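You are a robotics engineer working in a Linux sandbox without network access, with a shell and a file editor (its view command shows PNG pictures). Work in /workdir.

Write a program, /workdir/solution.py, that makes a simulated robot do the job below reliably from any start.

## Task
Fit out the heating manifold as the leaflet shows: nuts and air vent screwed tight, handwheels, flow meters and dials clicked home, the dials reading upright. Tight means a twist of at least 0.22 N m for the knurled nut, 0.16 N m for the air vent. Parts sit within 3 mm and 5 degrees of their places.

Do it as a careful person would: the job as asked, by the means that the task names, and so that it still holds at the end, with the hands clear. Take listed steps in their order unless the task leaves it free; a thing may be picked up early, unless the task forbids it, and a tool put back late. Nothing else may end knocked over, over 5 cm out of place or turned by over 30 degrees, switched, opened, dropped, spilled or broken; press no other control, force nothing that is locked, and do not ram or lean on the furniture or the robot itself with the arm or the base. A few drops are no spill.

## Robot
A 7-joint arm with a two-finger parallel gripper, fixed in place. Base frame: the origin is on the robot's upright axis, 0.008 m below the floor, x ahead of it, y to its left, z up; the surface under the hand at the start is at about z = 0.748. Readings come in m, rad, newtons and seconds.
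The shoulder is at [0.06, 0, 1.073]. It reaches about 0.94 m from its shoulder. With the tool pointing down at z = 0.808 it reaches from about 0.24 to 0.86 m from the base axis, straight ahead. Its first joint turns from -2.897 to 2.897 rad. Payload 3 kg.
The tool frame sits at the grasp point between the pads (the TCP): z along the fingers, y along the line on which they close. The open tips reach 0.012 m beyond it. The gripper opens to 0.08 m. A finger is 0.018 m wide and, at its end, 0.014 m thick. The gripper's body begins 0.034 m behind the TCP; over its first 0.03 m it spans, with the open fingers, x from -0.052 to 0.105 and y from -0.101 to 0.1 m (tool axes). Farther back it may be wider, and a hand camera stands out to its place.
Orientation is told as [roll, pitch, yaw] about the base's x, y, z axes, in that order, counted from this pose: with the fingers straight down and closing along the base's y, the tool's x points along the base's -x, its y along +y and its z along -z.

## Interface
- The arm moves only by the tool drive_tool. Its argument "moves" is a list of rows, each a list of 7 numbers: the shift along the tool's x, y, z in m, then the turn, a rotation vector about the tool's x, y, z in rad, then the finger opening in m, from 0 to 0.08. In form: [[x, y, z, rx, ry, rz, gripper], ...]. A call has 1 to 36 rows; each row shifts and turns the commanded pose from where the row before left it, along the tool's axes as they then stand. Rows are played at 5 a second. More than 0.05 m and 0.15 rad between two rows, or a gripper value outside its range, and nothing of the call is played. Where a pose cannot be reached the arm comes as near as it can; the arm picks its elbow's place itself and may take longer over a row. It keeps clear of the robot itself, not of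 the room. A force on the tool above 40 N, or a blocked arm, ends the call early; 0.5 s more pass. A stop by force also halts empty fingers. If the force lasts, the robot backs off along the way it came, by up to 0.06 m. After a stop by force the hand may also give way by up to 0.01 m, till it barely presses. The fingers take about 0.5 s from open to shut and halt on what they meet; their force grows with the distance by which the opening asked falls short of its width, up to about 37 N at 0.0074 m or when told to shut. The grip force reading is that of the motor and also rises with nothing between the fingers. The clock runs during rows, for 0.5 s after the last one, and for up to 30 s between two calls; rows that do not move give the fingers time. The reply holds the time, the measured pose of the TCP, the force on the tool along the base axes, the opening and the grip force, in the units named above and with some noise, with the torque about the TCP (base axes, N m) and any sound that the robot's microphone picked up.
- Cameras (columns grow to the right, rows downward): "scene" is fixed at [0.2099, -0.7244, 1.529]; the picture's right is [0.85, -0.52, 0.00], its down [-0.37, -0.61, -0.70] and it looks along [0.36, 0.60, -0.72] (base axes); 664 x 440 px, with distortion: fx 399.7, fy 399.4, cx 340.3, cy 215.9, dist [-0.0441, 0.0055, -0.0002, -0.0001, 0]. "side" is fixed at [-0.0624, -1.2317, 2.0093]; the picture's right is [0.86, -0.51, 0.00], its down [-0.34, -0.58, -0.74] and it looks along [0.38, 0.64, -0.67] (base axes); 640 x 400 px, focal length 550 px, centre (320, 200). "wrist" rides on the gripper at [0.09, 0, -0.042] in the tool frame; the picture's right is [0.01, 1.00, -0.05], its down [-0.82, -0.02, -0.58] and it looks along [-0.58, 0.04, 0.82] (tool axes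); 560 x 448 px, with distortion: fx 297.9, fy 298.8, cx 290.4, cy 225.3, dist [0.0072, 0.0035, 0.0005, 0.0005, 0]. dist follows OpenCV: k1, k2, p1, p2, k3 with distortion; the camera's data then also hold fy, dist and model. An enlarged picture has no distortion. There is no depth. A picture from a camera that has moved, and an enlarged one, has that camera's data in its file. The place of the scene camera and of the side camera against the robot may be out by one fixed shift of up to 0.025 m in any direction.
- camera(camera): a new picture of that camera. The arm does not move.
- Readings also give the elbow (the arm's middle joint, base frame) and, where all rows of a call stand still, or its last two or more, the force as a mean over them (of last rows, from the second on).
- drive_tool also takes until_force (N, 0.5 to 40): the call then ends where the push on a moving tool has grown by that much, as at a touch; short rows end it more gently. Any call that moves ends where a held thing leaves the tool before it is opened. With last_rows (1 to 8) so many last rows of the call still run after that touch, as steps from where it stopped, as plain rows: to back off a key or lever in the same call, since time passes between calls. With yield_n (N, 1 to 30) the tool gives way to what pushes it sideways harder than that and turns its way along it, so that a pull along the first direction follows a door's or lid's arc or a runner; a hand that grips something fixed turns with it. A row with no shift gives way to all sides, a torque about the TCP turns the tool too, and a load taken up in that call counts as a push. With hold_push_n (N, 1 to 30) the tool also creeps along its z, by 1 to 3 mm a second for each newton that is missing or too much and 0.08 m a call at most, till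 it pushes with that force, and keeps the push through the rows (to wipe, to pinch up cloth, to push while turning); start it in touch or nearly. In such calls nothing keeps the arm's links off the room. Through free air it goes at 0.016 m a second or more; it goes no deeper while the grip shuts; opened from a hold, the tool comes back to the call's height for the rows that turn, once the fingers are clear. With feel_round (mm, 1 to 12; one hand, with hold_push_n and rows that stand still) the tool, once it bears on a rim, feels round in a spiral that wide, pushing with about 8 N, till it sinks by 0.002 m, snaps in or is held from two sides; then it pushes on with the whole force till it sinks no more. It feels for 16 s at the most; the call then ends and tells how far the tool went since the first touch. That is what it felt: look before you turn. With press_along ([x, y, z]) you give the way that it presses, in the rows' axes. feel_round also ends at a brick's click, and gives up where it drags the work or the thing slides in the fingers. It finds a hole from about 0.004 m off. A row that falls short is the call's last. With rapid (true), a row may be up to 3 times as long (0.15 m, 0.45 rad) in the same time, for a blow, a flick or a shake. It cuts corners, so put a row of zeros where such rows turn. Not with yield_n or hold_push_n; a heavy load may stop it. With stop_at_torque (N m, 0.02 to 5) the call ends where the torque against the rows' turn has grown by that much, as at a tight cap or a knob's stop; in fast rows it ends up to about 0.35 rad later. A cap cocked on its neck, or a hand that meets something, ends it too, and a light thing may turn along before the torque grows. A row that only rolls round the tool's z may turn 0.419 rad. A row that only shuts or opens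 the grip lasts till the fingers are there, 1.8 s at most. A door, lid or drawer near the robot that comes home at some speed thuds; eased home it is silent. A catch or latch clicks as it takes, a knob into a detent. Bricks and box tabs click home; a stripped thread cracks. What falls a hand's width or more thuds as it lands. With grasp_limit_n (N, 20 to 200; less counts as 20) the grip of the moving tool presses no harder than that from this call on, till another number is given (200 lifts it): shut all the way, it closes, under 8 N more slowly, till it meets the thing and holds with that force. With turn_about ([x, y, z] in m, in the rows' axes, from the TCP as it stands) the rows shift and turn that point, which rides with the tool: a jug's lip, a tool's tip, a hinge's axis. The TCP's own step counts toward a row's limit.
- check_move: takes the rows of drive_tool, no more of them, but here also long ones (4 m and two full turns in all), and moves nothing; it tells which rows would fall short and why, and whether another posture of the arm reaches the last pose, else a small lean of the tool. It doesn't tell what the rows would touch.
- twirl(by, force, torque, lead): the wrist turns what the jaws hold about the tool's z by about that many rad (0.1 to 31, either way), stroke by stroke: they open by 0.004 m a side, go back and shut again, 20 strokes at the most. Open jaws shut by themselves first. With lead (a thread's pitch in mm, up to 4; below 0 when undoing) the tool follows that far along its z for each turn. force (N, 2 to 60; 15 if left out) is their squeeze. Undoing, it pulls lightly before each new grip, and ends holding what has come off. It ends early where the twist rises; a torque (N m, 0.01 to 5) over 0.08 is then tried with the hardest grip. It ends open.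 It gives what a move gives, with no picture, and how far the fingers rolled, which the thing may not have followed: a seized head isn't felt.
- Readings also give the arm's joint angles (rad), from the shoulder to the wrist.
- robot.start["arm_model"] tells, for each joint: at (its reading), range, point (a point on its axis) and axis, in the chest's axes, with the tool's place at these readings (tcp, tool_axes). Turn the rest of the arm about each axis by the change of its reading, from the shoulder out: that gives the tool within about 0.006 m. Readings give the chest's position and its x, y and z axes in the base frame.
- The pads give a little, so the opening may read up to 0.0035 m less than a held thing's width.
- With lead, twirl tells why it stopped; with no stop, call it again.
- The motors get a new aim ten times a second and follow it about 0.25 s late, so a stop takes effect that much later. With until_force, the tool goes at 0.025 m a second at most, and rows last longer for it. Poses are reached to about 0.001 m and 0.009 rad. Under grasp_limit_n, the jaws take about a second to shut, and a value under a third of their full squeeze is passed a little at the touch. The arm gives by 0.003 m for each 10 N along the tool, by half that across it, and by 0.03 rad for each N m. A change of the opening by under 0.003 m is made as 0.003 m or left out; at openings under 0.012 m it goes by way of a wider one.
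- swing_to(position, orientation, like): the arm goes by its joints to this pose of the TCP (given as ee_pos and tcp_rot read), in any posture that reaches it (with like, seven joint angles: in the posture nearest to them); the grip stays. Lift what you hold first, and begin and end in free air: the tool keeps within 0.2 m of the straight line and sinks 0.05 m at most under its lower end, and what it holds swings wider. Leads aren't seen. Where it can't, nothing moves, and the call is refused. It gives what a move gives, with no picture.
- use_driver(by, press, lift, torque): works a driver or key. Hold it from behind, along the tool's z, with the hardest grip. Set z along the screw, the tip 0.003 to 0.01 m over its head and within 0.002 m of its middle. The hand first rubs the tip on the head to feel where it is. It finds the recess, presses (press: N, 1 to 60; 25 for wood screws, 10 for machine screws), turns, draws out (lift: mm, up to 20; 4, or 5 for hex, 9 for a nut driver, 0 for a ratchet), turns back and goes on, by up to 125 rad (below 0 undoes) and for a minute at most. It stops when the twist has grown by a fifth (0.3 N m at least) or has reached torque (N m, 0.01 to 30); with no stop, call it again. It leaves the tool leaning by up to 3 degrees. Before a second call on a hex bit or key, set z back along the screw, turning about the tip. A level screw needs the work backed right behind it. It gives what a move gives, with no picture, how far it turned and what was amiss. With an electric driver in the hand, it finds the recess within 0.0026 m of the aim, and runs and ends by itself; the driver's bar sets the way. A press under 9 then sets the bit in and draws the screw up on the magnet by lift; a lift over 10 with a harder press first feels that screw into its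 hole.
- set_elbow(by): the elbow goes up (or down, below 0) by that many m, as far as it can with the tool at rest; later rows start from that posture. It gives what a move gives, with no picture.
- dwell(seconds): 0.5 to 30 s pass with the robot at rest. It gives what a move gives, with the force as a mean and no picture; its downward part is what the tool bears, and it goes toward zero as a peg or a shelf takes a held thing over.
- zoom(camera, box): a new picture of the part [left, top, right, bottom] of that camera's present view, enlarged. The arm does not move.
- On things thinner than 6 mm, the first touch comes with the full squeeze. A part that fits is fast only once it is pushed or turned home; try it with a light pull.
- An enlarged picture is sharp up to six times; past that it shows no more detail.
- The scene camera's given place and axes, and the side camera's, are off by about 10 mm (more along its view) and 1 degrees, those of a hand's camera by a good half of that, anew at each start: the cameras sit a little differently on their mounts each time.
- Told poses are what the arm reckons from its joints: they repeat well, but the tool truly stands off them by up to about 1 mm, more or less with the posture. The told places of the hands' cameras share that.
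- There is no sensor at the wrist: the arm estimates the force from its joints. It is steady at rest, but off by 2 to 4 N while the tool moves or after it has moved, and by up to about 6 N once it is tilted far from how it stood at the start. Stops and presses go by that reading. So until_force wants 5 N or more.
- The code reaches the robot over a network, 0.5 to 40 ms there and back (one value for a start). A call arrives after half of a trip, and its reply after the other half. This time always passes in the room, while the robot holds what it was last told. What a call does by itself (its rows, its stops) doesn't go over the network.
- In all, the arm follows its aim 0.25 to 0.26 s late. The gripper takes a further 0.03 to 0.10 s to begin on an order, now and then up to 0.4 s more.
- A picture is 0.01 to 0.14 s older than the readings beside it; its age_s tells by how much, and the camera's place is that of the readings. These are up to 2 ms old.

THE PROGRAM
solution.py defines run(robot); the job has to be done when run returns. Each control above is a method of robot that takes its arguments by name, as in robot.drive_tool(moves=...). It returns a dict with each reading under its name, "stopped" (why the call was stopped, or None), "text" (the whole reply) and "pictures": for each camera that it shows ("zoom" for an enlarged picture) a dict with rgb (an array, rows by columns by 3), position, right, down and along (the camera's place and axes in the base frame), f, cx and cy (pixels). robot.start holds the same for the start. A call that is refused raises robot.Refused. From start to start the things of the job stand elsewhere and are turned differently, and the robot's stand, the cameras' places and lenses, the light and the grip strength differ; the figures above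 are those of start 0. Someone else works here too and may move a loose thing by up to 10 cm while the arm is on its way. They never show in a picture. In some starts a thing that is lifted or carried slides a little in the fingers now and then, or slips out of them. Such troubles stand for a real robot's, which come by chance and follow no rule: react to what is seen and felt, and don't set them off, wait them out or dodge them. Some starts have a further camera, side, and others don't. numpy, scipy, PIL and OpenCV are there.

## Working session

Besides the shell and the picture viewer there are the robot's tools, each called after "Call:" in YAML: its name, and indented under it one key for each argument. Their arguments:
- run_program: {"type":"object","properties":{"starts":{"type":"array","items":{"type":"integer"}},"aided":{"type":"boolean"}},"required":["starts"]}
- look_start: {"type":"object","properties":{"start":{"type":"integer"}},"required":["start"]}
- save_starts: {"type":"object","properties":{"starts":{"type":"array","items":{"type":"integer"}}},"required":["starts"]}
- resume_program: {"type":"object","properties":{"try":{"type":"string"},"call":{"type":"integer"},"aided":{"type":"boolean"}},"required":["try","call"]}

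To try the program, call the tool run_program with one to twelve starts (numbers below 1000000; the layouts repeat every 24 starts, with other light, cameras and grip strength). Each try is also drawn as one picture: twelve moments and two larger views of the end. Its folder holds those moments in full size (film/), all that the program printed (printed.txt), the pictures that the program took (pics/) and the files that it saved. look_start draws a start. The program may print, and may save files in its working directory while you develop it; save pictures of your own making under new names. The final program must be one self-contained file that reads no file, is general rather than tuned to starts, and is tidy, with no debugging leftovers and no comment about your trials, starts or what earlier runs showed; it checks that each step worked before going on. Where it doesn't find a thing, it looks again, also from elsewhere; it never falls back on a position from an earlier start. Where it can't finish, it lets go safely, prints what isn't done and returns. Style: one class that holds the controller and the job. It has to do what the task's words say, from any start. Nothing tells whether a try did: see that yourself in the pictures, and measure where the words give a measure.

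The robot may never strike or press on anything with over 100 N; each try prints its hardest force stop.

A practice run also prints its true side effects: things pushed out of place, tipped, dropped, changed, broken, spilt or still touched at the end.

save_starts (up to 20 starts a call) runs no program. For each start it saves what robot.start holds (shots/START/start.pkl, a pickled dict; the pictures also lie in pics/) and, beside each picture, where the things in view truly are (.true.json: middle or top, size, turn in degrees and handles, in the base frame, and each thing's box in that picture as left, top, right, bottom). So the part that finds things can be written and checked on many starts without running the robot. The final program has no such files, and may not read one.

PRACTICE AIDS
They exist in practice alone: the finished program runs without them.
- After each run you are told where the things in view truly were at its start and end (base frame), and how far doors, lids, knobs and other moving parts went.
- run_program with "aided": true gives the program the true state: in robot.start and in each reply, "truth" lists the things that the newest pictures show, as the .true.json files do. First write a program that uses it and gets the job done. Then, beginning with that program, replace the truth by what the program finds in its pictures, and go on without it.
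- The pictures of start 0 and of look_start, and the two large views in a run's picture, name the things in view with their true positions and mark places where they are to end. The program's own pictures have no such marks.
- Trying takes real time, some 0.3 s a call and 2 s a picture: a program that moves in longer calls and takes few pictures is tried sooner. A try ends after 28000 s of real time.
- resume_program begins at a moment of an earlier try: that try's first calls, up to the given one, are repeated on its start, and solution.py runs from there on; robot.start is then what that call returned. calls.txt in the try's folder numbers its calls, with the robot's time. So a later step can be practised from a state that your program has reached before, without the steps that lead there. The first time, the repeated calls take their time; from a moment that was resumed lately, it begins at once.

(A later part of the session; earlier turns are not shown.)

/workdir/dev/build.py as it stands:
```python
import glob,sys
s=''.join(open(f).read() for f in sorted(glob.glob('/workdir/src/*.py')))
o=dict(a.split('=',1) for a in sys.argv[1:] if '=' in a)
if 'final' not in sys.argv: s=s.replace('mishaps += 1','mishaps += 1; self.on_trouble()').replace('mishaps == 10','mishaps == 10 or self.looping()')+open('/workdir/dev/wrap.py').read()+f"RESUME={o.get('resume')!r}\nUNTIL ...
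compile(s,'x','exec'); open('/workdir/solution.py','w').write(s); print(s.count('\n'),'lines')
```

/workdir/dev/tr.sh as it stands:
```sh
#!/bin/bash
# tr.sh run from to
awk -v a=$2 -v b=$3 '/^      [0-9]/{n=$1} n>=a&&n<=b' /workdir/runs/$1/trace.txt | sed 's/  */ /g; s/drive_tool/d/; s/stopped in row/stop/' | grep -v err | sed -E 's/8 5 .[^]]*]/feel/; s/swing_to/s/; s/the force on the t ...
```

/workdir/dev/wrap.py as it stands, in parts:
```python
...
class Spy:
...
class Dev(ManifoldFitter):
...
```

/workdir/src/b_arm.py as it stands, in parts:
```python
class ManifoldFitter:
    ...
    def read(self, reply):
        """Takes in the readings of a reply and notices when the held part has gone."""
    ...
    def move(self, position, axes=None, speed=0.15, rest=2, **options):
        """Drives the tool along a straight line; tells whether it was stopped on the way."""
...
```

Call:
run_program:
  starts: [72,97,50,51,52,53,54,55,56,57,58,59]

```text
start 72: the program ran to its end; ended at 1226 s after 405 calls; force stops 0; side effects: none; picture: runs/024_start72/film.png
truly, at the start (base frame, m): valve insert middle [0.727, 0.046, 0.77], turned -150.0 degrees; valve insert middle [0.79, 0.072, 0.77], turned 141.0 degrees; valve insert middle [0.605, 0.261, 0.77], turned 123.0 degrees; knurled nut middle [0.798, 0.294, 0.755], turned 23.0 degrees; knurled nut middle [0.504, 0.197, 0.755], turned 8.0 degrees; knurled nut middle [0.847, 0.111, 0.755], turned 170.0 degrees; blue handwheel middle [0.561, -0.478, 0.759], turned -93.0 degrees; green handwheel middle [0.578, -0.319, 0.759], turned -96.0 degrees; yellow handwheel middle [0.548, -0.397, 0.759], turned -95.0 degrees; flow meter middle [0.472, -0.283, 0.759], turned 150.0 degrees;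 flow meter middle [0.744, -0.178, 0.759], turned 139.0 degrees; flow meter middle [0.475, -0.503, 0.759], turned 11.0 degrees; pressure gauge middle [0.55, 0.108, 0.767], turned 68.0 degrees; dial thermometer middle [0.355, -0.475, 0.767], turned -15.0 degrees; air vent middle [0.487, -0.377, 0.764], turned -106.0 degrees
truly, at the end (base frame, m): valve insert middle [0.649, -0.165, 0.831], turned -148.0 degrees; valve insert middle [0.655, -0.105, 0.831], turned 144.0 degrees; valve insert middle [0.663, -0.046, 0.831], turned 151.0 degrees; knurled nut middle [0.655, -0.105, 0.823], turned 41.0 degrees; knurled nut middle [0.662, -0.046, 0.823], turned 3.0 degrees; knurled nut middle [0.649, -0.165, 0.823], turned 165.0 degrees; blue handwheel middle [0.662, -0.046, 0.854], turned 161.0 degrees; green handwheel middle [0.655, -0.105, 0.854], turned -129.0 degrees; yellow handwheel middle [0.649, -0.165, 0.854], turned 163.0 degrees; flow meter middle [0.576, -0.096, 0.836], turned -160.0 degrees; flow meter middle [0.569, -0.156, 0.836], turned -121.0 degrees; flow meter middle [0.583, -0.037, 0.836], turned 102.0 degrees; pressure gauge middle [0.669, 0.016, 0.828], turned -97.0 degrees; dial thermometer middle [0.59, 0.025, 0.828], turned -97.0 degrees; air vent middle [0.642, -0.227, 0.836], turned 114.0 degrees; valve block middle [0.687, 0.196, 0.757], turned -110.0 degrees
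REFUSED swing_to it found no way there; nothing moved
|V|V|V|K|K|K(slip 133)|As|B|G|Y|F|Fs|Fs|P|T(slip 357) fitted 15 t 1226 real 1399 cpu 139 yaw -96.5

start 97: the program ran to its end; ended at 1099 s after 352 calls; force stops 0; side effects: none; picture: runs/024_start97/film.png
truly, at the start (base frame, m): valve insert middle [0.787, 0.322, 0.764], turned -65.0 degrees; valve insert middle [0.599, 0.379, 0.764], turned 126.0 degrees; valve insert middle [0.752, 0.378, 0.764], turned -39.0 degrees; knurled nut middle [0.773, 0.259, 0.75], turned 62.0 degrees; knurled nut middle [0.575, 0.551, 0.75], turned -128.0 degrees; knurled nut middle [0.488, 0.337, 0.75], turned -116.0 degrees; blue handwheel middle [0.492, -0.118, 0.753], turned -90.0 degrees; green handwheel middle [0.62, -0.113, 0.753], turned -105.0 degrees; yellow handwheel middle [0.587, -0.182, 0.753], turned -74.0 degrees; flow meter middle [0.883, -0.254, 0.753], turned 47.0 degrees; flow meter middle [0.809, 0.018, 0.753], turned -82.0 degrees; flow meter middle [0.886, -0.204, 0.753], turned -104.0 degrees; pressure gauge middle [0.773, 0.139, 0.761], turned 21.0 degrees; dial thermometer middle [0.54, -0.266, 0.761], turned 102.0 degrees; air vent middle [0.461, -0.246, 0.758], turned -92.0 degrees
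truly, at the end (base frame, m): valve insert middle [0.668, 0.141, 0.821], turned -77.0 degrees; valve insert middle [0.674, 0.085, 0.821], turned -116.0 degrees; valve insert middle [0.661, 0.197, 0.821], turned -23.0 degrees; knurled nut middle [0.674, 0.085, 0.813], turned 118.0 degrees; knurled nut middle [0.661, 0.197, 0.813], turned -127.0 degrees; knurled nut middle [0.668, 0.141, 0.813], turned 173.0 degrees; blue handwheel middle [0.661, 0.197, 0.842], turned 107.0 degrees; green handwheel middle [0.668, 0.141, 0.842], turned 97.0 degrees; yellow handwheel middle [0.674, 0.085, 0.842], turned -119.0 degrees; flow meter middle [0.599, 0.077, 0.826], turned -170.0 degrees; flow meter middle [0.587, 0.188, 0.826], turned 128.0 degrees; flow meter middle [0.593, 0.133, 0.826], turned -85.0 degrees; pressure gauge middle [0.655, 0.255, 0.818], turned -83.0 degrees; dial thermometer middle [0.58, 0.246, 0.818], turned -84.0 degrees; air vent middle [0.681, 0.027, 0.825], turned -97.0 degrees; valve block middle [0.67, 0.51, 0.766], turned -78.0 degrees
|Vf|V|V|K|K|K|As|B|G|Y|F|Fs|Fsf|P|T fitted 15 t 1099 real 1237 cpu 89 yaw -83.5

start 50: the program ran to its end; ended at 1114 s after 369 calls; force stops 1, the hardest at 40 N; side effects: none; picture: runs/024_start50/film.png
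truly, at the start (base frame, m): valve insert middle [0.646, 0.242, 0.761], turned -124.0 degrees; valve insert middle [0.831, 0.191, 0.761], turned 76.0 degrees; valve insert middle [0.839, 0.281, 0.761], turned 36.0 degrees; knurled nut middle [0.629, -0.188, 0.744], turned 9.0 degrees; knurled nut middle [0.511, 0.086, 0.744], turned 93.0 degrees; knurled nut middle [0.628, 0.391, 0.744], turned -176.0 degrees; blue handwheel middle [0.765, 0.141, 0.748], turned -59.0 degrees; green handwheel middle [0.639, -0.26, 0.748], turned -90.0 degrees; yellow handwheel middle [0.656, -0.348, 0.748], turned -66.0 degrees; flow meter middle [0.849, -0.35, 0.749], turned -36.0 degrees; flow meter middle [0.57, -0.334, 0.749], turned -153.0 degrees; flow meter middle [0.536, -0.443, 0.749], turned 1.0 degrees; pressure gauge middle [0.562, 0.289, 0.757], turned -63.0 degrees; dial thermometer middle [0.863, -0.239, 0.757], turned -174.0 degrees; air vent middle [0.506, -0.229, 0.753], turned -106.0 degrees
truly, at the end (base frame, m): valve insert middle [0.711, -0.02, 0.824], turned 140.0 degrees; valve insert middle [0.704, 0.106, 0.824], turned 93.0 degrees; valve insert middle [0.707, 0.043, 0.824], turned 31.0 degrees; knurled nut middle [0.711, -0.02, 0.816], turned -70.0 degrees; knurled nut middle [0.707, 0.043, 0.816], turned 81.0 degrees; knurled nut middle [0.703, 0.107, 0.816], turned -165.0 degrees; blue handwheel middle [0.703, 0.107, 0.849], turned 117.0 degrees; green handwheel middle [0.707, 0.043, 0.849], turned -158.0 degrees; yellow handwheel middle [0.711, -0.02, 0.849], turned -67.0 degrees; flow meter middle [0.627, -0.025, 0.83], turned 173.0 degrees; flow meter middle [0.623, 0.038, 0.83], turned -47.0 degrees; flow meter middle [0.619, 0.101, 0.83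], turned 131.0 degrees; pressure gauge middle [0.699, 0.172, 0.821], turned -86.0 degrees; dial thermometer middle [0.615, 0.167, 0.821], turned -86.0 degrees; air vent middle [0.715, -0.085, 0.829], turned -68.0 degrees; valve block middle [0.737, 0.385, 0.746], turned -77.0 degrees
REFUSED swing_to it found no way there; nothing moved
|V|V|V|K|K|K|As|Bs|G|Y|Ff|F|Fss|P|T fitted 15 t 1114 real 1323 cpu 111 yaw -86.6

start 51: the program ran to its end; ended at 1328 s after 426 calls; force stops 0; side effects: none; picture: runs/024_start51/film.png
truly, at the start (base frame, m): valve insert middle [0.337, 0.813, 0.768], turned -133.0 degrees; valve insert middle [0.277, 0.443, 0.768], turned 141.0 degrees; valve insert middle [0.512, 0.653, 0.768], turned -135.0 degrees; knurled nut middle [0.599, 0.567, 0.752], turned 74.0 degrees; knurled nut middle [0.721, 0.199, 0.752], turned -39.0 degrees; knurled nut middle [0.192, 0.574, 0.752], turned 4.0 degrees; blue handwheel middle [0.177, 0.702, 0.756], turned -50.0 degrees; green handwheel middle [0.722, 0.115, 0.756], turned -14.0 degrees; yellow handwheel middle [0.687, 0.259, 0.756], turned -45.0 degrees; flow meter middle [0.72, 0.457, 0.756], turned 34.0 degrees; flow meter middle [0.901, 0.086, 0.756], turned -7.0 degrees; flow meter middle [0.773, -0.025, 0.756], turned -42.0 degrees; pressure gauge middle [0.468, 0.763, 0.765], turned -168.0 degrees; dial thermometer middle [0.455, 0.344, 0.765], turned -11.0 degrees; air vent middle [0.644, 0.187, 0.761], turned 31.0 degrees
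truly, at the end (base frame, m): valve insert middle [0.622, 0.402, 0.831], turned -41.0 degrees; valve insert middle [0.534, 0.489, 0.831], turned 146.0 degrees; valve insert middle [0.578, 0.445, 0.831], turned -119.0 degrees; knurled nut middle [0.622, 0.402, 0.823], turned 23.0 degrees; knurled nut middle [0.578, 0.446, 0.823], turned 152.0 degrees; knurled nut middle [0.534, 0.489, 0.823], turned 134.0 degrees; blue handwheel middle [0.534, 0.489, 0.855], turned -44.0 degrees; green handwheel middle [0.578, 0.446, 0.855], turned -59.0 degrees; yellow handwheel middle [0.622, 0.402, 0.855], turned -23.0 degrees; flow meter middle [0.564, 0.343, 0.836], turned -104.0 degrees; flow meter middle [0.52, 0.387, 0.836], turned -106.0 degrees; flow meter middle [0.476, 0.431, 0.836], turned 120.0 degrees; pressure gauge middle [0.489, 0.535, 0.828], turned -45.0 degrees; dial thermometer middle [0.43, 0.476, 0.828], turned -45.0 degrees; air vent middle [0.668, 0.356, 0.835], turned 138.0 degrees; valve block middle [0.324, 0.693, 0.754], turned -64.0 degrees
survey 38 2 {'air': 2}
REFUSED swing_to it found no way there; nothing moved
REFUSED swing_to it found no way there; nothing moved
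trouble 117 the fingers did not close on the knurled nut
|V|Vf|V|K|K|Ks|As|B|G|Ys|F|Fs|Fsf|Ps|T fitted 15 t 1328 real 1565 cpu 179 yaw -45.0

start 52: the program ran to its end; ended at 1048 s after 354 calls; force stops 0; side effects: none; picture: runs/024_start52/film.png
truly, at the start (base frame, m): valve insert middle [0.836, 0.417, 0.756], turned -88.0 degrees; valve insert middle [0.736, 0.138, 0.756], turned 135.0 degrees; valve insert middle [0.581, 0.413, 0.756], turned -106.0 degrees; knurled nut middle [0.488, 0.004, 0.741], turned 179.0 degrees; knurled nut middle [0.473, -0.073, 0.741], turned -3.0 degrees; knurled nut middle [0.731, 0.247, 0.741], turned -53.0 degrees; blue handwheel middle [0.609, -0.162, 0.745], turned -97.0 degrees; green handwheel middle [0.57, -0.217, 0.745], turned -101.0 degrees; yellow handwheel middle [0.587, 0.356, 0.745], turned -110.0 degrees; flow meter middle [0.836, -0.255, 0.745], turned -91.0 degrees; flow meter middle [0.512, -0.14, 0.745], turned -114.0 degrees; flow meter middle [0.745, -0.052, 0.745], turned 99.0 degrees; pressure gauge middle [0.502, 0.161, 0.753], turned -50.0 degrees; dial thermometer middle [0.44, -0.283, 0.753], turned -4.0 degrees; air vent middle [0.425, -0.169, 0.749], turned -140.0 degrees
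truly, at the end (base frame, m): valve insert middle [0.662, 0.052, 0.814], turned 44.0 degrees; valve insert middle [0.663, 0.11, 0.814], turned -53.0 degrees; valve insert middle [0.664, 0.168, 0.814], turned -100.0 degrees; knurled nut middle [0.664, 0.168, 0.807], turned -51.0 degrees; knurled nut middle [0.663, 0.11, 0.807], turned 125.0 degrees; knurled nut middle [0.661, 0.052, 0.807], turned -90.0 degrees; blue handwheel middle [0.664, 0.168, 0.837], turned -114.0 degrees; green handwheel middle [0.663, 0.11, 0.837], turned -124.0 degrees; yellow handwheel middle [0.661, 0.052, 0.837], turned -111.0 degrees; flow meter middle [0.584, 0.054, 0.82], turned -109.0 degrees; flow meter middle [0.587, 0.17, 0.82], turned 150.0 degrees; flow meter middle [0.585, 0.112, 0.82], turned -71.0 degrees; pressure gauge middle [0.666, 0.228, 0.812], turned -91.0 degrees; dial thermometer middle [0.588, 0.23, 0.812], turned -92.0 degrees; air vent middle [0.66, -0.008, 0.819], turned -144.0 degrees; valve block middle [0.692, 0.46, 0.743], turned -116.0 degrees
|V|V|V|Kf|K|Ks|As|B|G|Yf|F|Fs|Fs|Pf|T fitted 15 t 1048 real 1277 cpu 104 yaw -91.3

start 53: the program ran to its end; ended at 1083 s after 336 calls; force stops 1, the hardest at 52 N; side effects: none; picture: runs/024_start53/film.png
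truly, at the start (base frame, m): valve insert middle [0.612, 0.554, 0.77], turned -56.0 degrees; valve insert middle [0.803, 0.136, 0.77], turned 119.0 degrees; valve insert middle [0.525, 0.519, 0.77], turned -139.0 degrees; knurled nut middle [0.574, 0.45, 0.754], turned 59.0 degrees; knurled nut middle [0.761, 0.292, 0.754], turned -74.0 degrees; knurled nut middle [0.439, 0.309, 0.754], turned 49.0 degrees; blue handwheel middle [0.622, -0.148, 0.757], turned -100.0 degrees; green handwheel middle [0.531, -0.141, 0.757], turned -63.0 degrees; yellow handwheel middle [0.554, -0.211, 0.757], turned -102.0 degrees; flow meter middle [0.702, -0.232, 0.758], turned 42.0 degrees; flow meter middle [0.61, -0.342, 0.758], turned 87.0 degrees; flow meter middle [0.87, -0.096, 0.758], turned -107.0 degrees; pressure gauge middle [0.502, 0.234, 0.766], turned -91.0 degrees; dial thermometer middle [0.467, -0.065, 0.766], turned -123.0 degrees; air vent middle [0.87, -0.303, 0.763], turned -14.0 degrees
truly, at the end (base frame, m): valve insert middle [0.683, 0.098, 0.832], turned -50.0 degrees; valve insert middle [0.689, 0.036, 0.832], turned 136.0 degrees; valve insert middle [0.676, 0.16, 0.832], turned -135.0 degrees; knurled nut middle [0.683, 0.098, 0.824], turned 111.0 degrees; knurled nut middle [0.676, 0.16, 0.824], turned 11.0 degrees; knurled nut middle [0.689, 0.036, 0.824], turned 90.0 degrees; blue handwheel middle [0.676, 0.16, 0.856], turned 154.0 degrees; green handwheel middle [0.683, 0.098, 0.856], turned -97.0 degrees; yellow handwheel middle [0.689, 0.036, 0.856], turned -103.0 degrees; flow meter middle [0.6, 0.089, 0.838], turned -103.0 degrees; flow meter middle [0.594, 0.151, 0.838], turned 157.0 degrees; flow meter middle [0.606, 0.028, 0.838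], turned -99.0 degrees; pressure gauge middle [0.67, 0.223, 0.829], turned -84.0 degrees; dial thermometer middle [0.587, 0.215, 0.829], turned -85.0 degrees; air vent middle [0.695, -0.028, 0.837], turned 156.0 degrees; valve block middle [0.653, 0.412, 0.755], turned -119.0 degrees
|V|Vf|V|K|K|K|As|Bf|G|Yf|Ff|F|Fs|P|T fitted 15 t 1083 real 1278 cpu 90 yaw -84.1

start 54: the program ran to its end; ended at 1329 s after 430 calls; force stops 0; side effects: none; picture: runs/024_start54/film.png
truly, at the start (base frame, m): valve insert middle [0.813, 0.238, 0.772], turned 93.0 degrees; valve insert middle [0.669, 0.349, 0.772], turned -107.0 degrees; valve insert middle [0.609, 0.413, 0.772], turned -165.0 degrees; knurled nut middle [0.816, 0.343, 0.757], turned 2.0 degrees; knurled nut middle [0.519, 0.168, 0.757], turned -41.0 degrees; knurled nut middle [0.693, -0.162, 0.757], turned -43.0 degrees; blue handwheel middle [0.531, 0.307, 0.76], turned -69.0 degrees; green handwheel middle [0.7, -0.112, 0.76], turned -81.0 degrees; yellow handwheel middle [0.713, -0.281, 0.76], turned -53.0 degrees; flow meter middle [0.611, -0.333, 0.761], turned 29.0 degrees; flow meter middle [0.682, -0.344, 0.761], turned -74.0 degrees; flow meter middle [0.622, -0.184, 0.761], turned -50.0 degrees; pressure gauge middle [0.827, 0.439, 0.769], turned 130.0 degrees; dial thermometer middle [0.645, -0.411, 0.769], turned -146.0 degrees; air vent middle [0.864, -0.321, 0.765], turned -73.0 degrees
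truly, at the end (base frame, m): valve insert middle [0.746, 0.038, 0.83], turned 108.0 degrees; valve insert middle [0.743, 0.096, 0.83], turned -56.0 degrees; valve insert middle [0.739, 0.154, 0.83], turned 168.0 degrees; knurled nut middle [0.747, 0.038, 0.823], turned -79.0 degrees; knurled nut middle [0.739, 0.154, 0.823], turned 50.0 degrees; knurled nut middle [0.743, 0.096, 0.823], turned 86.0 degrees; blue handwheel middle [0.739, 0.154, 0.853], turned 5.0 degrees; green handwheel middle [0.743, 0.096, 0.853], turned 30.0 degrees; yellow handwheel middle [0.747, 0.038, 0.853], turned -132.0 degrees; flow meter middle [0.665, 0.091, 0.836], turned -105.0 degrees; flow meter middle [0.669, 0.033, 0.836], turned -81.0 degrees; flow meter middle [0.661, 0.149, 0.836], turned 132.0 degrees; pressure gauge middle [0.735, 0.214, 0.828], turned -87.0 degrees; dial thermometer middle [0.658, 0.209, 0.828], turned -86.0 degrees; air vent middle [0.751, -0.022, 0.835], turned 98.0 degrees; valve block middle [0.729, 0.366, 0.758], turned -70.0 degrees
trouble 94 the fingers did not close on the knurled nut
REFUSED swing_to it found no way there; nothing moved
REFUSED swing_to it found no way there; nothing moved
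|V|V|Vf|K(slip 122)|K+|Ks+|As|B|Gs|Y|F|F|Ff|Ps|Tf fitted 15 t 1329 real 1574 cpu 190 yaw -86.2

start 55: the program ran to its end; ended at 1195 s after 373 calls; force stops 0; side effects: none; picture: runs/024_start55/film.png
truly, at the start (base frame, m): valve insert middle [0.715, 0.433, 0.758], turned -28.0 degrees; valve insert middle [0.344, 0.417, 0.758], turned -123.0 degrees; valve insert middle [0.402, 0.424, 0.758], turned -129.0 degrees; knurled nut middle [0.407, 0.362, 0.743], turned -3.0 degrees; knurled nut middle [0.748, 0.333, 0.743], turned -160.0 degrees; knurled nut middle [0.439, -0.105, 0.743], turned 132.0 degrees; blue handwheel middle [0.499, 0.523, 0.746], turned -88.0 degrees; green handwheel middle [0.487, -0.045, 0.746], turned -45.0 degrees; yellow handwheel middle [0.547, -0.101, 0.746], turned -86.0 degrees; flow meter middle [0.481, -0.272, 0.747], turned -74.0 degrees; flow meter middle [0.758, 0.003, 0.747], turned 105.0 degrees; flow meter middle [0.781, -0.103, 0.747], turned -43.0 degrees; pressure gauge middle [0.749, 0.259, 0.755], turned -92.0 degrees; dial thermometer middle [0.724, 0.135, 0.755], turned 95.0 degrees; air vent middle [0.759, -0.304, 0.751], turned 106.0 degrees; meter block middle [0.634, -0.126, 0.744], turned -119.0 degrees
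truly, at the end (base frame, m): valve insert middle [0.631, 0.106, 0.817], turned -56.0 degrees; valve insert middle [0.621, 0.223, 0.817], turned -117.0 degrees; valve insert middle [0.625, 0.164, 0.817], turned -161.0 degrees; knurled nut middle [0.621, 0.223, 0.81], turned -127.0 degrees; knurled nut middle [0.631, 0.106, 0.81], turned 87.0 degrees; knurled nut middle [0.626, 0.164, 0.81], turned -92.0 degrees; blue handwheel middle [0.621, 0.223, 0.84], turned -82.0 degrees; green handwheel middle [0.626, 0.164, 0.84], turned -91.0 degrees; yellow handwheel middle [0.631, 0.106, 0.84], turned -76.0 degrees; flow meter middle [0.542, 0.216, 0.822], turned 156.0 degrees; flow meter middle [0.552, 0.099, 0.822], turned -126.0 degrees; flow meter middle [0.547, 0.158, 0.822], turned -104.0 degrees; pressure gauge middle [0.615, 0.284, 0.814], turned -85.0 degrees; dial thermometer middle [0.537, 0.277, 0.814], turned -85.0 degrees; air vent middle [0.636, 0.045, 0.822], turned -83.0 degrees; valve block middle [0.602, 0.523, 0.744], turned -60.0 degrees
trouble 189 the blue handwheel is not where it was thought to be
|V|Vf|V|K|K+|K|As|B|G|Y|F|Fs|Fs|P|T fitted 15 t 1195 real 1356 cpu 129 yaw -85.4

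start 56: the program ran to its end; ended at 1178 s after 374 calls; force stops 1, the hardest at 40 N; side effects: none; picture: runs/024_start56/film.png
truly, at the start (base frame, m): valve insert middle [0.619, -0.129, 0.767], turned 115.0 degrees; valve insert middle [0.683, 0.054, 0.767], turned -70.0 degrees; valve insert middle [0.84, -0.271, 0.767], turned -72.0 degrees; knurled nut middle [0.884, -0.037, 0.752], turned -41.0 degrees; knurled nut middle [0.767, -0.338, 0.752], turned -29.0 degrees; knurled nut middle [0.671, -0.116, 0.752], turned -153.0 degrees; blue handwheel middle [0.168, -0.558, 0.756], turned -136.0 degrees; green handwheel middle [0.277, -0.573, 0.756], turned -109.0 degrees; yellow handwheel middle [0.323, -0.563, 0.756], turned -132.0 degrees; flow meter middle [0.15, -0.709, 0.756], turned 1.0 degrees; flow meter middle [0.242, -0.523, 0.756], turned 90.0 degrees; flow meter middle [0.223, -0.743, 0.756], turned 15.0 degrees; pressure gauge middle [0.545, -0.49, 0.764], turned 94.0 degrees; dial thermometer middle [0.124, -0.589, 0.764], turned 77.0 degrees; air vent middle [0.06, -0.658, 0.76], turned 136.0 degrees
truly, at the end (base frame, m): valve insert middle [0.566, -0.38, 0.823], turned 121.0 degrees; valve insert middle [0.525, -0.419, 0.823], turned -63.0 degrees; valve insert middle [0.485, -0.457, 0.823], turned -85.0 degrees; knurled nut middle [0.485, -0.458, 0.816], turned -165.0 degrees; knurled nut middle [0.526, -0.419, 0.816], turned 84.0 degrees; knurled nut middle [0.566, -0.38, 0.816], turned 126.0 degrees; blue handwheel middle [0.566, -0.38, 0.845], turned -86.0 degrees; green handwheel middle [0.526, -0.419, 0.845], turned -177.0 degrees; yellow handwheel middle [0.485, -0.458, 0.845], turned 59.0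 degrees; flow meter middle [0.515, -0.326, 0.828], turned 129.0 degrees; flow meter middle [0.474, -0.364, 0.828], turned -178.0 degrees; flow meter middle [0.433, -0.403, 0.828], turned -150.0 degrees; pressure gauge middle [0.609, -0.34, 0.821], turned -137.0 degrees; dial thermometer middle [0.557, -0.286, 0.821], turned -136.0 degrees; air vent middle [0.443, -0.498, 0.828], turned 117.0 degrees; valve block middle [0.814, -0.203, 0.754], turned 176.0 degrees
survey 37 2 {'pre': 1}
trouble 239 the pressure gauge is not where it was thought to be
|V|V|Vf|K|K|Ks|As|B|G|Ys|F|F|F|P|Tf fitted 15 t 1178 real 1379 cpu 115 yaw -136.9

start 57: the program ran to its end; ended at 1260 s after 387 calls; force stops 0; side effects: none; picture: runs/024_start57/film.png
truly, at the start (base frame, m): valve insert middle [0.557, 0.21, 0.77], turned -68.0 degrees; valve insert middle [0.668, 0.261, 0.77], turned -30.0 degrees; valve insert middle [0.821, -0.009, 0.77], turned 90.0 degrees; knurled nut middle [0.493, -0.208, 0.756], turned -164.0 degrees; knurled nut middle [0.483, 0.104, 0.756], turned -51.0 degrees; knurled nut middle [0.604, 0.175, 0.756], turned -102.0 degrees; blue handwheel middle [0.606, -0.486, 0.759], turned -57.0 degrees; green handwheel middle [0.482, -0.354, 0.759], turned -79.0 degrees; yellow handwheel middle [0.55, -0.335, 0.759], turned -96.0 degrees; flow meter middle [0.766, -0.257, 0.759], turned 111.0 degrees; flow meter middle [0.809, -0.126, 0.759], turned 81.0 degrees; flow meter middle [0.778, -0.206, 0.759], turned -43.0 degrees; pressure gauge middle [0.736, 0.069, 0.767], turned -10.0 degrees; dial thermometer middle [0.414, -0.329, 0.767], turned -106.0 degrees; air vent middle [0.637, -0.628, 0.763], turned -85.0 degrees
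truly, at the end (base frame, m): valve insert middle [0.687, -0.081, 0.826], turned -96.0 degrees; valve insert middle [0.682, -0.137, 0.826], turned -46.0 degrees; valve insert middle [0.676, -0.192, 0.826], turned 90.0 degrees; knurled nut middle [0.676, -0.192, 0.818], turned 41.0 degrees; knurled nut middle [0.681, -0.137, 0.818], turned -91.0 degrees; knurled nut middle [0.687, -0.082, 0.818], turned 145.0 degrees; blue handwheel middle [0.687, -0.082, 0.847], turned -6.0 degrees; green handwheel middle [0.681, -0.137, 0.847], turned -125.0 degrees; yellow handwheel middle [0.676, -0.192, 0.847], turned -175.0 degrees; flow meter middle [0.614, -0.074, 0.83], turned 125.0 degrees; flow meter middle [0.608, -0.129, 0.83], turned -155.0 degrees; flow meter middle [0.602, -0.184, 0.83], turned -157.0 degrees; pressure gauge middle [0.693, -0.024, 0.823], turned -96.0 degrees; dial thermometer middle [0.62, -0.017, 0.823], turned -96.0 degrees; air vent middle [0.67, -0.249, 0.83], turned -68.0 degrees; valve block middle [0.791, 0.192, 0.757], turned -134.0 degrees
|V|V|V|K|K-|K+|Asf|B|G|Y|Fs|Fsf|Fs|P|Tf fitted 15 t 1260 real 1463 cpu 97 yaw -96.0

start 58: the program ran to its end; ended at 1377 s after 435 calls; force stops 0; side effects: none; picture: runs/024_start58/film.png
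truly, at the start (base frame, m): valve insert middle [0.493, 0.03, 0.759], turned 2.0 degrees; valve insert middle [0.519, 0.288, 0.759], turned -112.0 degrees; valve insert middle [0.551, 0.376, 0.759], turned 145.0 degrees; knurled nut middle [0.824, 0.324, 0.743], turned -134.0 degrees; knurled nut middle [0.433, 0.118, 0.743], turned -80.0 degrees; knurled nut middle [0.802, 0.134, 0.743], turned -167.0 degrees; blue handwheel middle [0.59, -0.476, 0.747], turned -98.0 degrees; green handwheel middle [0.577, -0.371, 0.747], turned -103.0 degrees; yellow handwheel middle [0.599, -0.287, 0.747], turned -128.0 degrees; flow meter middle [0.504, -0.244, 0.747], turned 128.0 degrees; flow meter middle [0.683, -0.563, 0.747], turned 151.0 degrees; flow meter middle [0.764, -0.227, 0.747], turned 43.0 degrees; pressure gauge middle [0.868, 0.218, 0.756], turned 171.0 degrees; dial thermometer middle [0.784, -0.075, 0.756], turned 169.0 degrees; air vent middle [0.516, -0.337, 0.752], turned -104.0 degrees
truly, at the end (base frame, m): valve insert middle [0.677, -0.153, 0.819], turned 7.0 degrees; valve insert middle [0.688, -0.034, 0.819], turned -106.0 degrees; valve insert middle [0.682, -0.093, 0.819], turned 116.0 degrees; knurled nut middle [0.677, -0.153, 0.811], turned 142.0 degrees; knurled nut middle [0.682, -0.093, 0.811], turned -174.0 degrees; knurled nut middle [0.687, -0.034, 0.811], turned -100.0 degrees; blue handwheel middle [0.687, -0.034, 0.842], turned -14.0 degrees; green handwheel middle [0.682, -0.093, 0.842], turned -137.0 degrees; yellow handwheel middle [0.677, -0.153, 0.842], turned -118.0 degrees; flow meter middle [0.603, -0.086, 0.824], turned -44.0 degrees; flow meter middle [0.608, -0.027, 0.824], turned -119.0 degrees; flow meter middle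 [0.598, -0.146, 0.824], turned -156.0 degrees; pressure gauge middle [0.693, 0.027, 0.816], turned -95.0 degrees; dial thermometer middle [0.614, 0.034, 0.816], turned -95.0 degrees; air vent middle [0.671, -0.214, 0.823], turned 40.0 degrees; valve block middle [0.715, 0.258, 0.745], turned -70.0 degrees
REFUSED swing_to it found no way there; nothing moved
trouble 328 the pressure gauge is not where it was thought to be
|V|Vf|V|K|K|Ks|As|B|G|Ys|F|F|Fs|Psss|Tsf fitted 15 t 1377 real 1589 cpu 138 yaw -95.0

start 59: the program ran to its end; ended at 1235 s after 378 calls; force stops 0; side effects: none; picture: runs/024_start59/film.png
truly, at the start (base frame, m): valve insert middle [0.335, 0.834, 0.76], turned -82.0 degrees; valve insert middle [0.364, 0.772, 0.76], turned 140.0 degrees; valve insert middle [0.42, 0.324, 0.76], turned 55.0 degrees; knurled nut middle [0.603, 0.531, 0.745], turned 107.0 degrees; knurled nut middle [0.259, 0.53, 0.745], turned 162.0 degrees; knurled nut middle [0.343, 0.601, 0.745], turned -22.0 degrees; blue handwheel middle [0.771, 0.158, 0.748], turned -68.0 degrees; green handwheel middle [0.648, 0.284, 0.748], turned -77.0 degrees; yellow handwheel middle [0.698, 0.22, 0.748], turned -45.0 degrees; flow meter middle [0.549, 0.15, 0.749], turned -86.0 degrees; flow meter middle [0.62, 0.191, 0.749], turned -137.0 degrees; flow meter middle [0.757, 0.258, 0.748], turned 147.0 degrees; pressure gauge middle [0.138, 0.562, 0.757], turned 87.0 degrees; dial thermometer middle [0.644, 0.096, 0.757], turned 42.0 degrees; air vent middle [0.881, 0.109, 0.753], turned 49.0 degrees
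truly, at the end (base frame, m): valve insert middle [0.601, 0.43, 0.819], turned 10.0 degrees; valve insert middle [0.558, 0.47, 0.819], turned 124.0 degrees; valve insert middle [0.515, 0.51, 0.819], turned 76.0 degrees; knurled nut middle [0.558, 0.47, 0.812], turned -142.0 degrees; knurled nut middle [0.602, 0.43, 0.812], turned 9.0 degrees; knurled nut middle [0.515, 0.51, 0.812], turned -25.0 degrees; blue handwheel middle [0.515, 0.51, 0.842], turned -62.0 degrees; green handwheel middle [0.558, 0.47, 0.842], turned -55.0 degrees; yellow handwheel middle [0.602, 0.43, 0.842], turned 34.0 degrees; flow meter middle [0.461, 0.452, 0.825], turned 143.0 degrees; flow meter middle [0.505, 0.412, 0.825], turned -98.0 degrees; flow meter middle [0.548, 0.372, 0.825], turned -104.0 degrees; pressure gauge middle [0.47, 0.552, 0.817], turned -43.0 degrees; dial thermometer middle [0.416, 0.494, 0.817], turned -43.0 degrees; air vent middle [0.647, 0.388, 0.824], turned 10.0 degrees; valve block middle [0.378, 0.699, 0.746], turned 4.0 degrees
REFUSED swing_to it found no way there; nothing moved
REFUSED swing_to it found no way there; nothing moved
|V|Vf|V|K+|Ks|K|As|Bf|Gs|Y|F|F|Fs|P|T fitted 15 t 1236 real 1531 cpu 151 yaw -42.7
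```

```bash
cd /workdir && grep -n "passed its limit" runs/024_*/trace.txt | sed 's/  */ /g' | cut -c1-260; dev/tr.sh 024_start51 112 118; dev/tr.sh 024_start54 89 95; grep -h "^ *[0-9]* [0-9.]* drive_tool 2 " -A0 runs/024_start51/trace.txt | head -0
```

```text
runs/024_start50/trace.txt:158: 102 263.2 twirl 17.0 25 0.3 1.5 > [703.6 106.7 820.3] F [-0.2, -0.7, -0.6] Mz 0.09 o 0.0334 18.2 the force on the tool passed its limit at 40 N (the readings {'fingers rolled': 11.519, 'strokes': 5}
runs/024_start53/trace.txt:45: 41 95.6 drive_tool 31 [ 0. 0. 18. 0. 0. 0.] 6 > [410.4 99.9 759. ] F [0.9, -0.8, 1.2] Mz 0.19 o 0.0194 0.0 stopped in row 19: the force on the tool passed its limit at 
runs/024_start56/trace.txt:244: 152 593.8 twirl 17.0 25 0.3 1.5 > [ 484.2 -458.1 818.2] F [0.3, -0.1, 0.3] Mz 0.03 o 0.0299 12.5 the force on the tool passed its limit at 40 N (the readings {'fingers rolled': 14.835, 'strokes': 6}
 112 348.3 d 7 [-59.3 -6.2 109.1 0. 0. 0. ] > [776.2 174.6 830.8] F [0.4, -0.1, 0.5] Mz -0.08 o 0.0452 0.1 
 113 348.3 camera wrist >
 inspect knurled nut 0 moved [-0. -0.1 0. ] e1.29 c5.5 13
 plan knurled nut [266.8 -31.9 0. ] room 5 pitch 0 level 12 to seat
 114 351.7 d 6 [ 58.6 10.4 -0.1 0. 0. -196.3] > [721.1 196.9 830.9] F [0.8, 0.1, 0.1] Mz -0.22 o 0.0452 0.0 
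 115 355.2 d 15 [ 0. 0. 72. 0. 0. 0.] 10 > [721.5 197.2 759.1] F [-0.6, 1.0, 0.9] Mz 0.01 o 0.0452 0.0 
 116 356.3 d 2 [0. 0. 0. 0. 0. 0.] > [721.4 197.1 759.1] F [-0.7, 1.0, 0.8] Mz 0.01 o 0.0 19.0 
 117 357.4 d 2 [0. 0. 0. 0. 0. 0.] > [721.4 197.2 759.1] F [-0.6, 0.9, 0.9] Mz 0.01 o 0.0467 0.0 
 TROUBLE the fingers did not close on the knurled nut [266.9 -31.8 13.9]
 118 359.9 d 10 [ -0.1 0. -181. 0. 0. 0. ] > [720.8 197.4 939.9] F [0.3, 0.2, 0.4] Mz -0.04 o 0.0467 0.1 
 89 192.1 d 7 [-62.5 2.7 109.6 0. 0. 0. ] > [576.3 194.1 835.7] F [-0.8, 0.7, -0.5] Mz -0.03 o 0.0449 0.2 
 90 192.1 camera wrist >
 inspect knurled nut 0 moved [ 0.3 -0.5 0. ] e1.42 c5.0 12
 plan knurled nut [ -89.5 -184.7 0. ] room 5 pitch 0 level 12 to seat
 91 194.6 d 6 [ 62.4 1.4 0.1 0. 0. -196.3] > [519.6 168.5 835.9] F [-1.5, -0.5, -2.2] Mz -0.01 o 0.0449 0.0 
 92 198.2 d 15 [ 0. 0. 71.3 0. 0. 0. ] 10 > [519.3 169.1 764.1] F [-1.8, -0.4, 0.5] Mz -0.13 o 0.0449 0.0 
 93 199.3 d 2 [0. 0. 0. 0. 0. 0.] > [519.3 169.2 764.2] F [-1.8, -0.4, 0.4] Mz -0.16 o 0.0 29.7 
 94 200.6 d 2 [0. 0. 0. 0. 0. 0.] > [519.3 169.2 764.2] F [-1.9, -0.4, 0.5] Mz -0.15 o 0.0449 0.0 
 TROUBLE the fingers did not close on the knurled nut [ -90.1 -184.6 14.2]
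 95 203.1 d 10 [ -0.4 0.5 -181. 0. 0. 0. ] > [518.7 169.3 945.3] F [-1.0, 1.2, -0.6] Mz -0.06 o 0.0449 0.1 
```

```bash
cd /workdir && dev/tr.sh 024_start53 38 44; for r in runs/024_*; do grep -h "drive_tool 31 " $r/trace.txt | head -1 | sed 's/  */ /g' | cut -c1-190; done; grep -A3 "did not close" runs/024_start5[14]/trace.txt | head -0; for r in 51 54; do grep -v '^      ' runs/024_start$r/trace.txt | grep -B1 -A3 "did not close"; done
```

```text
 38 86.4 s [0.28, -0.34, 0.0, 2.81, 0.0, 0.67, 0.18] 0.01 > [410.1 99.8 942.5] F [0.8, 0.3, 2.3] Mz 0.0 o 0.0802 0.1 
 39 88.5 d 8 [ 0. 0. 153. 0. 0. 0.] > [410.3 100.1 789.7] F [0.8, 0.6, 0.5] Mz 0.02 o 0.0194 0.0 
 40 91.3 d 11 [ 0. 0. 21. 0. 0. 0.] 6 > [410.5 100. 768.9] F [0.0, 0.1, 1.1] Mz 0.11 o 0.0194 0.0 
 41 95.6 d 31 [ 0. 0. 18. 0. 0. 0.] 6 > [410.4 99.9 759. ] F [0.9, -0.8, 1.2] Mz 0.19 o 0.0194 0.0 stop 19: the force on the tool passed its limit at 
 42 96.7 dwell 0.5 > [410.4 99.9 759.1] F [0.9, -0.7, 1.1] Mz 0.18 o 0.0194 0.1 
STEP 0 valve insert (-60, 40) after call 42 t 96.7
 43 101.8 d 10 [ 0. -0.2 -183.1 0. 0. 0. ] > [409.5 99.2 941.8] F [1.5, -0.7, 1.2] Mz -0.09 o 0.0194 0.1 
 44 104.7 s [0.92, 0.59, -0.09, 1.56, 0.06, 0.99, 0.8] 0.02 > [525. 520.9 942. ] F [1.7, -0.9, 1.8] Mz 0.1 o 0.0194 0.0 
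 43 98.0 drive_tool 31 [ 0. 0. 18. 0. 0. 0.] 6 > [415. 376.4 748.9] F [0.9, -0.5, 0.9] Mz 0.21 o 0.0198 0.4 stopped in row 21: the force on the tool changed by as much 
 42 105.0 drive_tool 31 [ 0. 0. 18. 0. 0. 0.] 6 > [465.2 174.8 756.8] F [-0.7, -0.9, 3.2] Mz -0.19 o 0.0199 0.0 stopped in row 20: the force on the tool changed by as much 
 41 97.3 drive_tool 31 [ 0. 0. 18. 0. 0. 0.] 6 > [399.4 346.7 746.5] F [1.0, 1.3, -1.3] Mz 0.19 o 0.0202 0.0 stopped in row 23: the force on the tool changed by as much 
 41 95.6 drive_tool 31 [ 0. 0. 18. 0. 0. 0.] 6 > [410.4 99.9 759. ] F [0.9, -0.8, 1.2] Mz 0.19 o 0.0194 0.0 stopped in row 19: the force on the tool passed its limit at 
 41 96.3 drive_tool 31 [ 0. 0. 18. 0. 0. 0.] 6 > [ 487.3 -111.3 762.4] F [-0.5, -0.5, 3.0] Mz -0.08 o 0.0201 0.1 stopped in row 22: the force on the tool changed by as much 
 41 93.2 drive_tool 31 [ 0. 0. 18. 0. 0. 0.] 6 > [349.8 231.6 747.9] F [-0.2, -0.1, 2.0] Mz 0.02 o 0.0203 0.1 stopped in row 18: the force on the tool changed by as much 
 41 94.5 drive_tool 31 [ 0. 0. 18. 0. 0. 0.] 6 > [ 173.4 -381.8 757.3] F [-1.8, 2.3, 2.2] Mz 0.04 o 0.0206 0.1 stopped in row 20: the force on the tool changed by as much 
 42 106.2 drive_tool 31 [ 0. 0. 18. 0. 0. 0.] 6 > [420. -58.7 760.7] F [1.1, 0.9, 0.4] Mz 0.16 o 0.02 0.0 stopped in row 21: the force on the tool changed by as much 
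 41 104.2 drive_tool 31 [ 0. 0. 18. 0. 0. 0.] 6 > [ 382.7 -418.5 748.2] F [0.4, -0.5, 0.7] Mz 0.02 o 0.02 0.1 stopped in row 22: the force on the tool changed by as much 
 41 103.0 drive_tool 31 [ 0. 0. 18. 0. 0. 0.] 6 > [278.9 360.4 749.1] F [1.3, -0.2, 0.2] Mz 0.06 o 0.0202 0.0 stopped in row 22: the force on the tool changed by as much 
 41 98.1 drive_tool 31 [ 0. 0. 18. 0. 0. 0.] 6 > [ 374.9 -184. 760.3] F [1.2, -0.2, 2.0] Mz 0.01 o 0.0202 0.1 stopped in row 21: the force on the tool changed by as much 
 41 98.1 drive_tool 31 [ 0. 0. 18. 0. 0. 0.] 6 > [361.8 458.2 754.7] F [-0.7, -1.9, 2.0] Mz 0.03 o 0.0194 0.1 stopped in row 23: the force on the tool changed by as much 
   plan knurled nut [266.8 -31.9   0. ] room 5 pitch 0 level 12 to seat
   TROUBLE the fingers did not close on the knurled nut [266.9 -31.8  13.9]
   survey air90 blu flo99 flo99 flo99 gre knu knu pre the yel 45s
   inspect knurled nut 0 moved [ 0. -0.  0.] e1.28 c5.2 11
   plan knurled nut [280.7 -84.4   0. ] room 5 pitch 0 level 12 to seat
   plan knurled nut [ -89.5 -184.7    0. ] room 5 pitch 0 level 12 to seat
   TROUBLE the fingers did not close on the knurled nut [ -90.1 -184.6   14.2]
   survey air90 blu flo99 flo99 flo99 gre knu knu knu pre the yel 46s
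   inspect knurled nut 0 moved [-0.  -0.5  0. ] e1.39 c5.2 12
   plan knurled nut [ -51.4 -135.4    0. ] room 4 pitch 0 level 12 to seat
```

```bash
cd /workdir && grep -h "passed its limit" runs/0*/trace.txt runs/0*/printed.txt | sed 's/  */ /g' | cut -c1-330; echo; grep -B1 -h "met something" runs/0*/trace.txt | grep drive | sed 's/  */ /g' | cut -c1-200; echo; grep -l "drive_tool 31 " runs/0*/trace.txt | wc -l
```

```text
 41 108.3 drive_tool 24 [ 0. 0. 38. 0. 0. 0.] 6 > [463.6 175.1 757.1] F [2.6, 0.0, 2.1] Mz 0.1 o 0.0205 0.1 stopped in row 21: the force on the tool passed its limit at 
 157 533.8 twirl 17 25 0.3 1.5 > [746.6 37.5 822.9] F [-0.3, 0.1, 0.3] Mz -0.07 o 0.031 12.6 the force on the tool passed its limit at 40 N (the readings {'fingers rolled': 8.378, 'strokes': 4}
 126 402.1 drive_tool 4 [-0.6 -7.3 -3.5 0. -2. 0. ] > [ 686.6 -135.2 817.6] F [6.0, 0.3, -4.6] Mz -0.08 o 0.0398 0.1 stopped in row 3: the force on the tool passed its limit at 
 127 403.0 drive_tool 8 [ 0. 0. -126.3 0. 0. 0. ] > [ 686.6 -135.2 817.6] F [6.3, -1.0, -4.2] Mz 0.01 o 0.0398 0.2 stopped in row 2: the force on the tool passed its limit at 
 287 883.5 drive_tool 16 [15.7 -0.2 8.8 0. 0. 0. ] 28 > [581.3 104.9 831.9] F [-2.7, 2.2, -1.6] Mz -0.28 o 0.0129 32.0 stopped in row 12: the force on the tool passed its limit at {'heard': 'snap'}
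 318 964.0 drive_tool 16 [14.1 -0.2 11.3 0. 0. 0. ] 28 > [579.6 47. 832.4] F [-1.9, 0.6, 1.7] Mz -0.06 o 0.0133 31.9 stopped in row 13: the force on the tool passed its limit at {'heard': 'snap'}
 128 395.1 twirl 17 25 0.3 1.5 > [558. 470.2 817.4] F [-1.6, -0.1, 0.9] Mz 0.04 o 0.0388 4.2 the force on the tool passed its limit at 40 N (the readings {'fingers rolled': 2.269, 'strokes': 2}
 102 263.2 twirl 17.0 25 0.3 1.5 > [703.6 106.7 820.3] F [-0.2, -0.7, -0.6] Mz 0.09 o 0.0334 18.2 the force on the tool passed its limit at 40 N (the readings {'fingers rolled': 11.519, 'strokes': 5}
 41 95.6 drive_tool 31 [ 0. 0. 18. 0. 0. 0.] 6 > [410.4 99.9 759. ] F [0.9, -0.8, 1.2] Mz 0.19 o 0.0194 0.0 stopped in row 19: the force on the tool passed its limit at 
 152 593.8 twirl 17.0 25 0.3 1.5 > [ 484.2 -458.1 818.2] F [0.3, -0.1, 0.3] Mz 0.03 o 0.0299 12.5 the force on the tool passed its limit at 40 N (the readings {'fingers rolled': 14.835, 'strokes': 6}

 177 565.0 drive_tool 14 [ 0. 0. 66.1 0. 0. 0. ] 10 > [441.5 233. 774.7] F [1.6, 0.1, 1.2] Mz -0.03 o 0.0471 0.2 stopped in row 13: the force on the tool changed by as much 

40
```

```bash
cd /workdir && cat > exp/x10.py <<'E'
def run(robot):
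    f = Dev(Spy(robot)); p = f.position.copy(); A = f.axes; f.jaws = 0.02
    for speed in (0.0015, 0.003, 0.006):
        for limit in (12, 20):
            out = ''
            for i in range(20):
                q = p + [0.002 * (i % 5), 0.002 * (i // 5), 0]
                f.move(q + (0.003 + 0.00007 * i) * Z, A, speed=0.03)
                n = int(0.0045 / speed / 0.2)
                r = f.read(f.robot.drive_tool(moves=[[0, 0, (0.004 + 0.00007 * i) / n, 0, 0, 0, 0.02]] * n, until_force=limit))
                out += '!' if 'limit' in str(r['stopped']) else 'x' if r['stopped'] else '.'
            print(speed, limit, out, r['force'])
        if '!' in out: break
    f.move(p + 0.05 * Z)
E
python dev/build.py extra=exp/x10.py; sed -n 40,43p runs/024_start53/calls.txt
```

```text
1501 lines
40 91.3 s drive_tool
41 95.6 s drive_tool
42 96.7 s dwell
43 101.8 s drive_tool
```

Call:
resume_program:
  try: "024_start53"
  call: 42

```text
start 53: the program ran to its end; ended at 403 s after 162 calls; force stops 12, the hardest at 88 N; side effects: none; picture: runs/025_start53/film.png
truly, at the start (base frame, m): valve insert middle [0.612, 0.554, 0.77], turned -56.0 degrees; valve insert middle [0.803, 0.136, 0.77], turned 119.0 degrees; valve insert middle [0.525, 0.519, 0.77], turned -139.0 degrees; knurled nut middle [0.574, 0.45, 0.754], turned 59.0 degrees; knurled nut middle [0.761, 0.292, 0.754], turned -74.0 degrees; knurled nut middle [0.439, 0.309, 0.754], turned 49.0 degrees; blue handwheel middle [0.622, -0.148, 0.757], turned -100.0 degrees; green handwheel middle [0.531, -0.141, 0.757], turned -63.0 degrees; yellow handwheel middle [0.554, -0.211, 0.757], turned -102.0 degrees; flow meter middle [0.702, -0.232, 0.758], turned 42.0 degrees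; flow meter middle [0.61, -0.342, 0.758], turned 87.0 degrees; flow meter middle [0.87, -0.096, 0.758], turned -107.0 degrees; pressure gauge middle [0.502, 0.234, 0.766], turned -91.0 degrees; dial thermometer middle [0.467, -0.065, 0.766], turned -123.0 degrees; air vent middle [0.87, -0.303, 0.763], turned -14.0 degrees
truly, at the end (base frame, m): valve insert middle [0.612, 0.554, 0.77], turned -56.0 degrees; valve insert middle [0.803, 0.136, 0.77], turned 119.0 degrees; valve insert middle [0.525, 0.519, 0.77], turned -139.0 degrees; knurled nut middle [0.574, 0.45, 0.754], turned 59.0 degrees; knurled nut middle [0.761, 0.292, 0.754], turned -74.0 degrees; knurled nut middle [0.439, 0.309, 0.754], turned 49.0 degrees; blue handwheel middle [0.622, -0.148, 0.757], turned -100.0 degrees; green handwheel middle [0.531, -0.141, 0.757], turned -63.0 degrees; yellow handwheel middle [0.554, -0.211, 0.757], turned -102.0 degrees; flow meter middle [0.702, -0.232, 0.758], turned 42.0 degrees; flow meter middle [0.61, -0.342, 0.758], turned 87.0 degrees; flow meter middle [0.87, -0.096, 0.758], turned -107.0 degrees; pressure gauge middle [0.502, 0.234, 0.766], turned -91.0 degrees; dial thermometer middle [0.467, -0.065, 0.766], turned -123.0 degrees; air vent middle [0.87, -0.303, 0.763], turned -14.0 degrees; valve block middle [0.653, 0.412, 0.755], turned -119.0 degrees
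0.0015 12 .....x!.......xx..x. [-0.4, -1.3, 2.6]
0.0015 20 ..............x..... [-2.0, -2.4, 16.6]
0.003 12 x....x.!...x......!. [0.2, 0.8, 5.1]
0.003 20 ..!...............x. [1.3, 0.4, 3.1]
```

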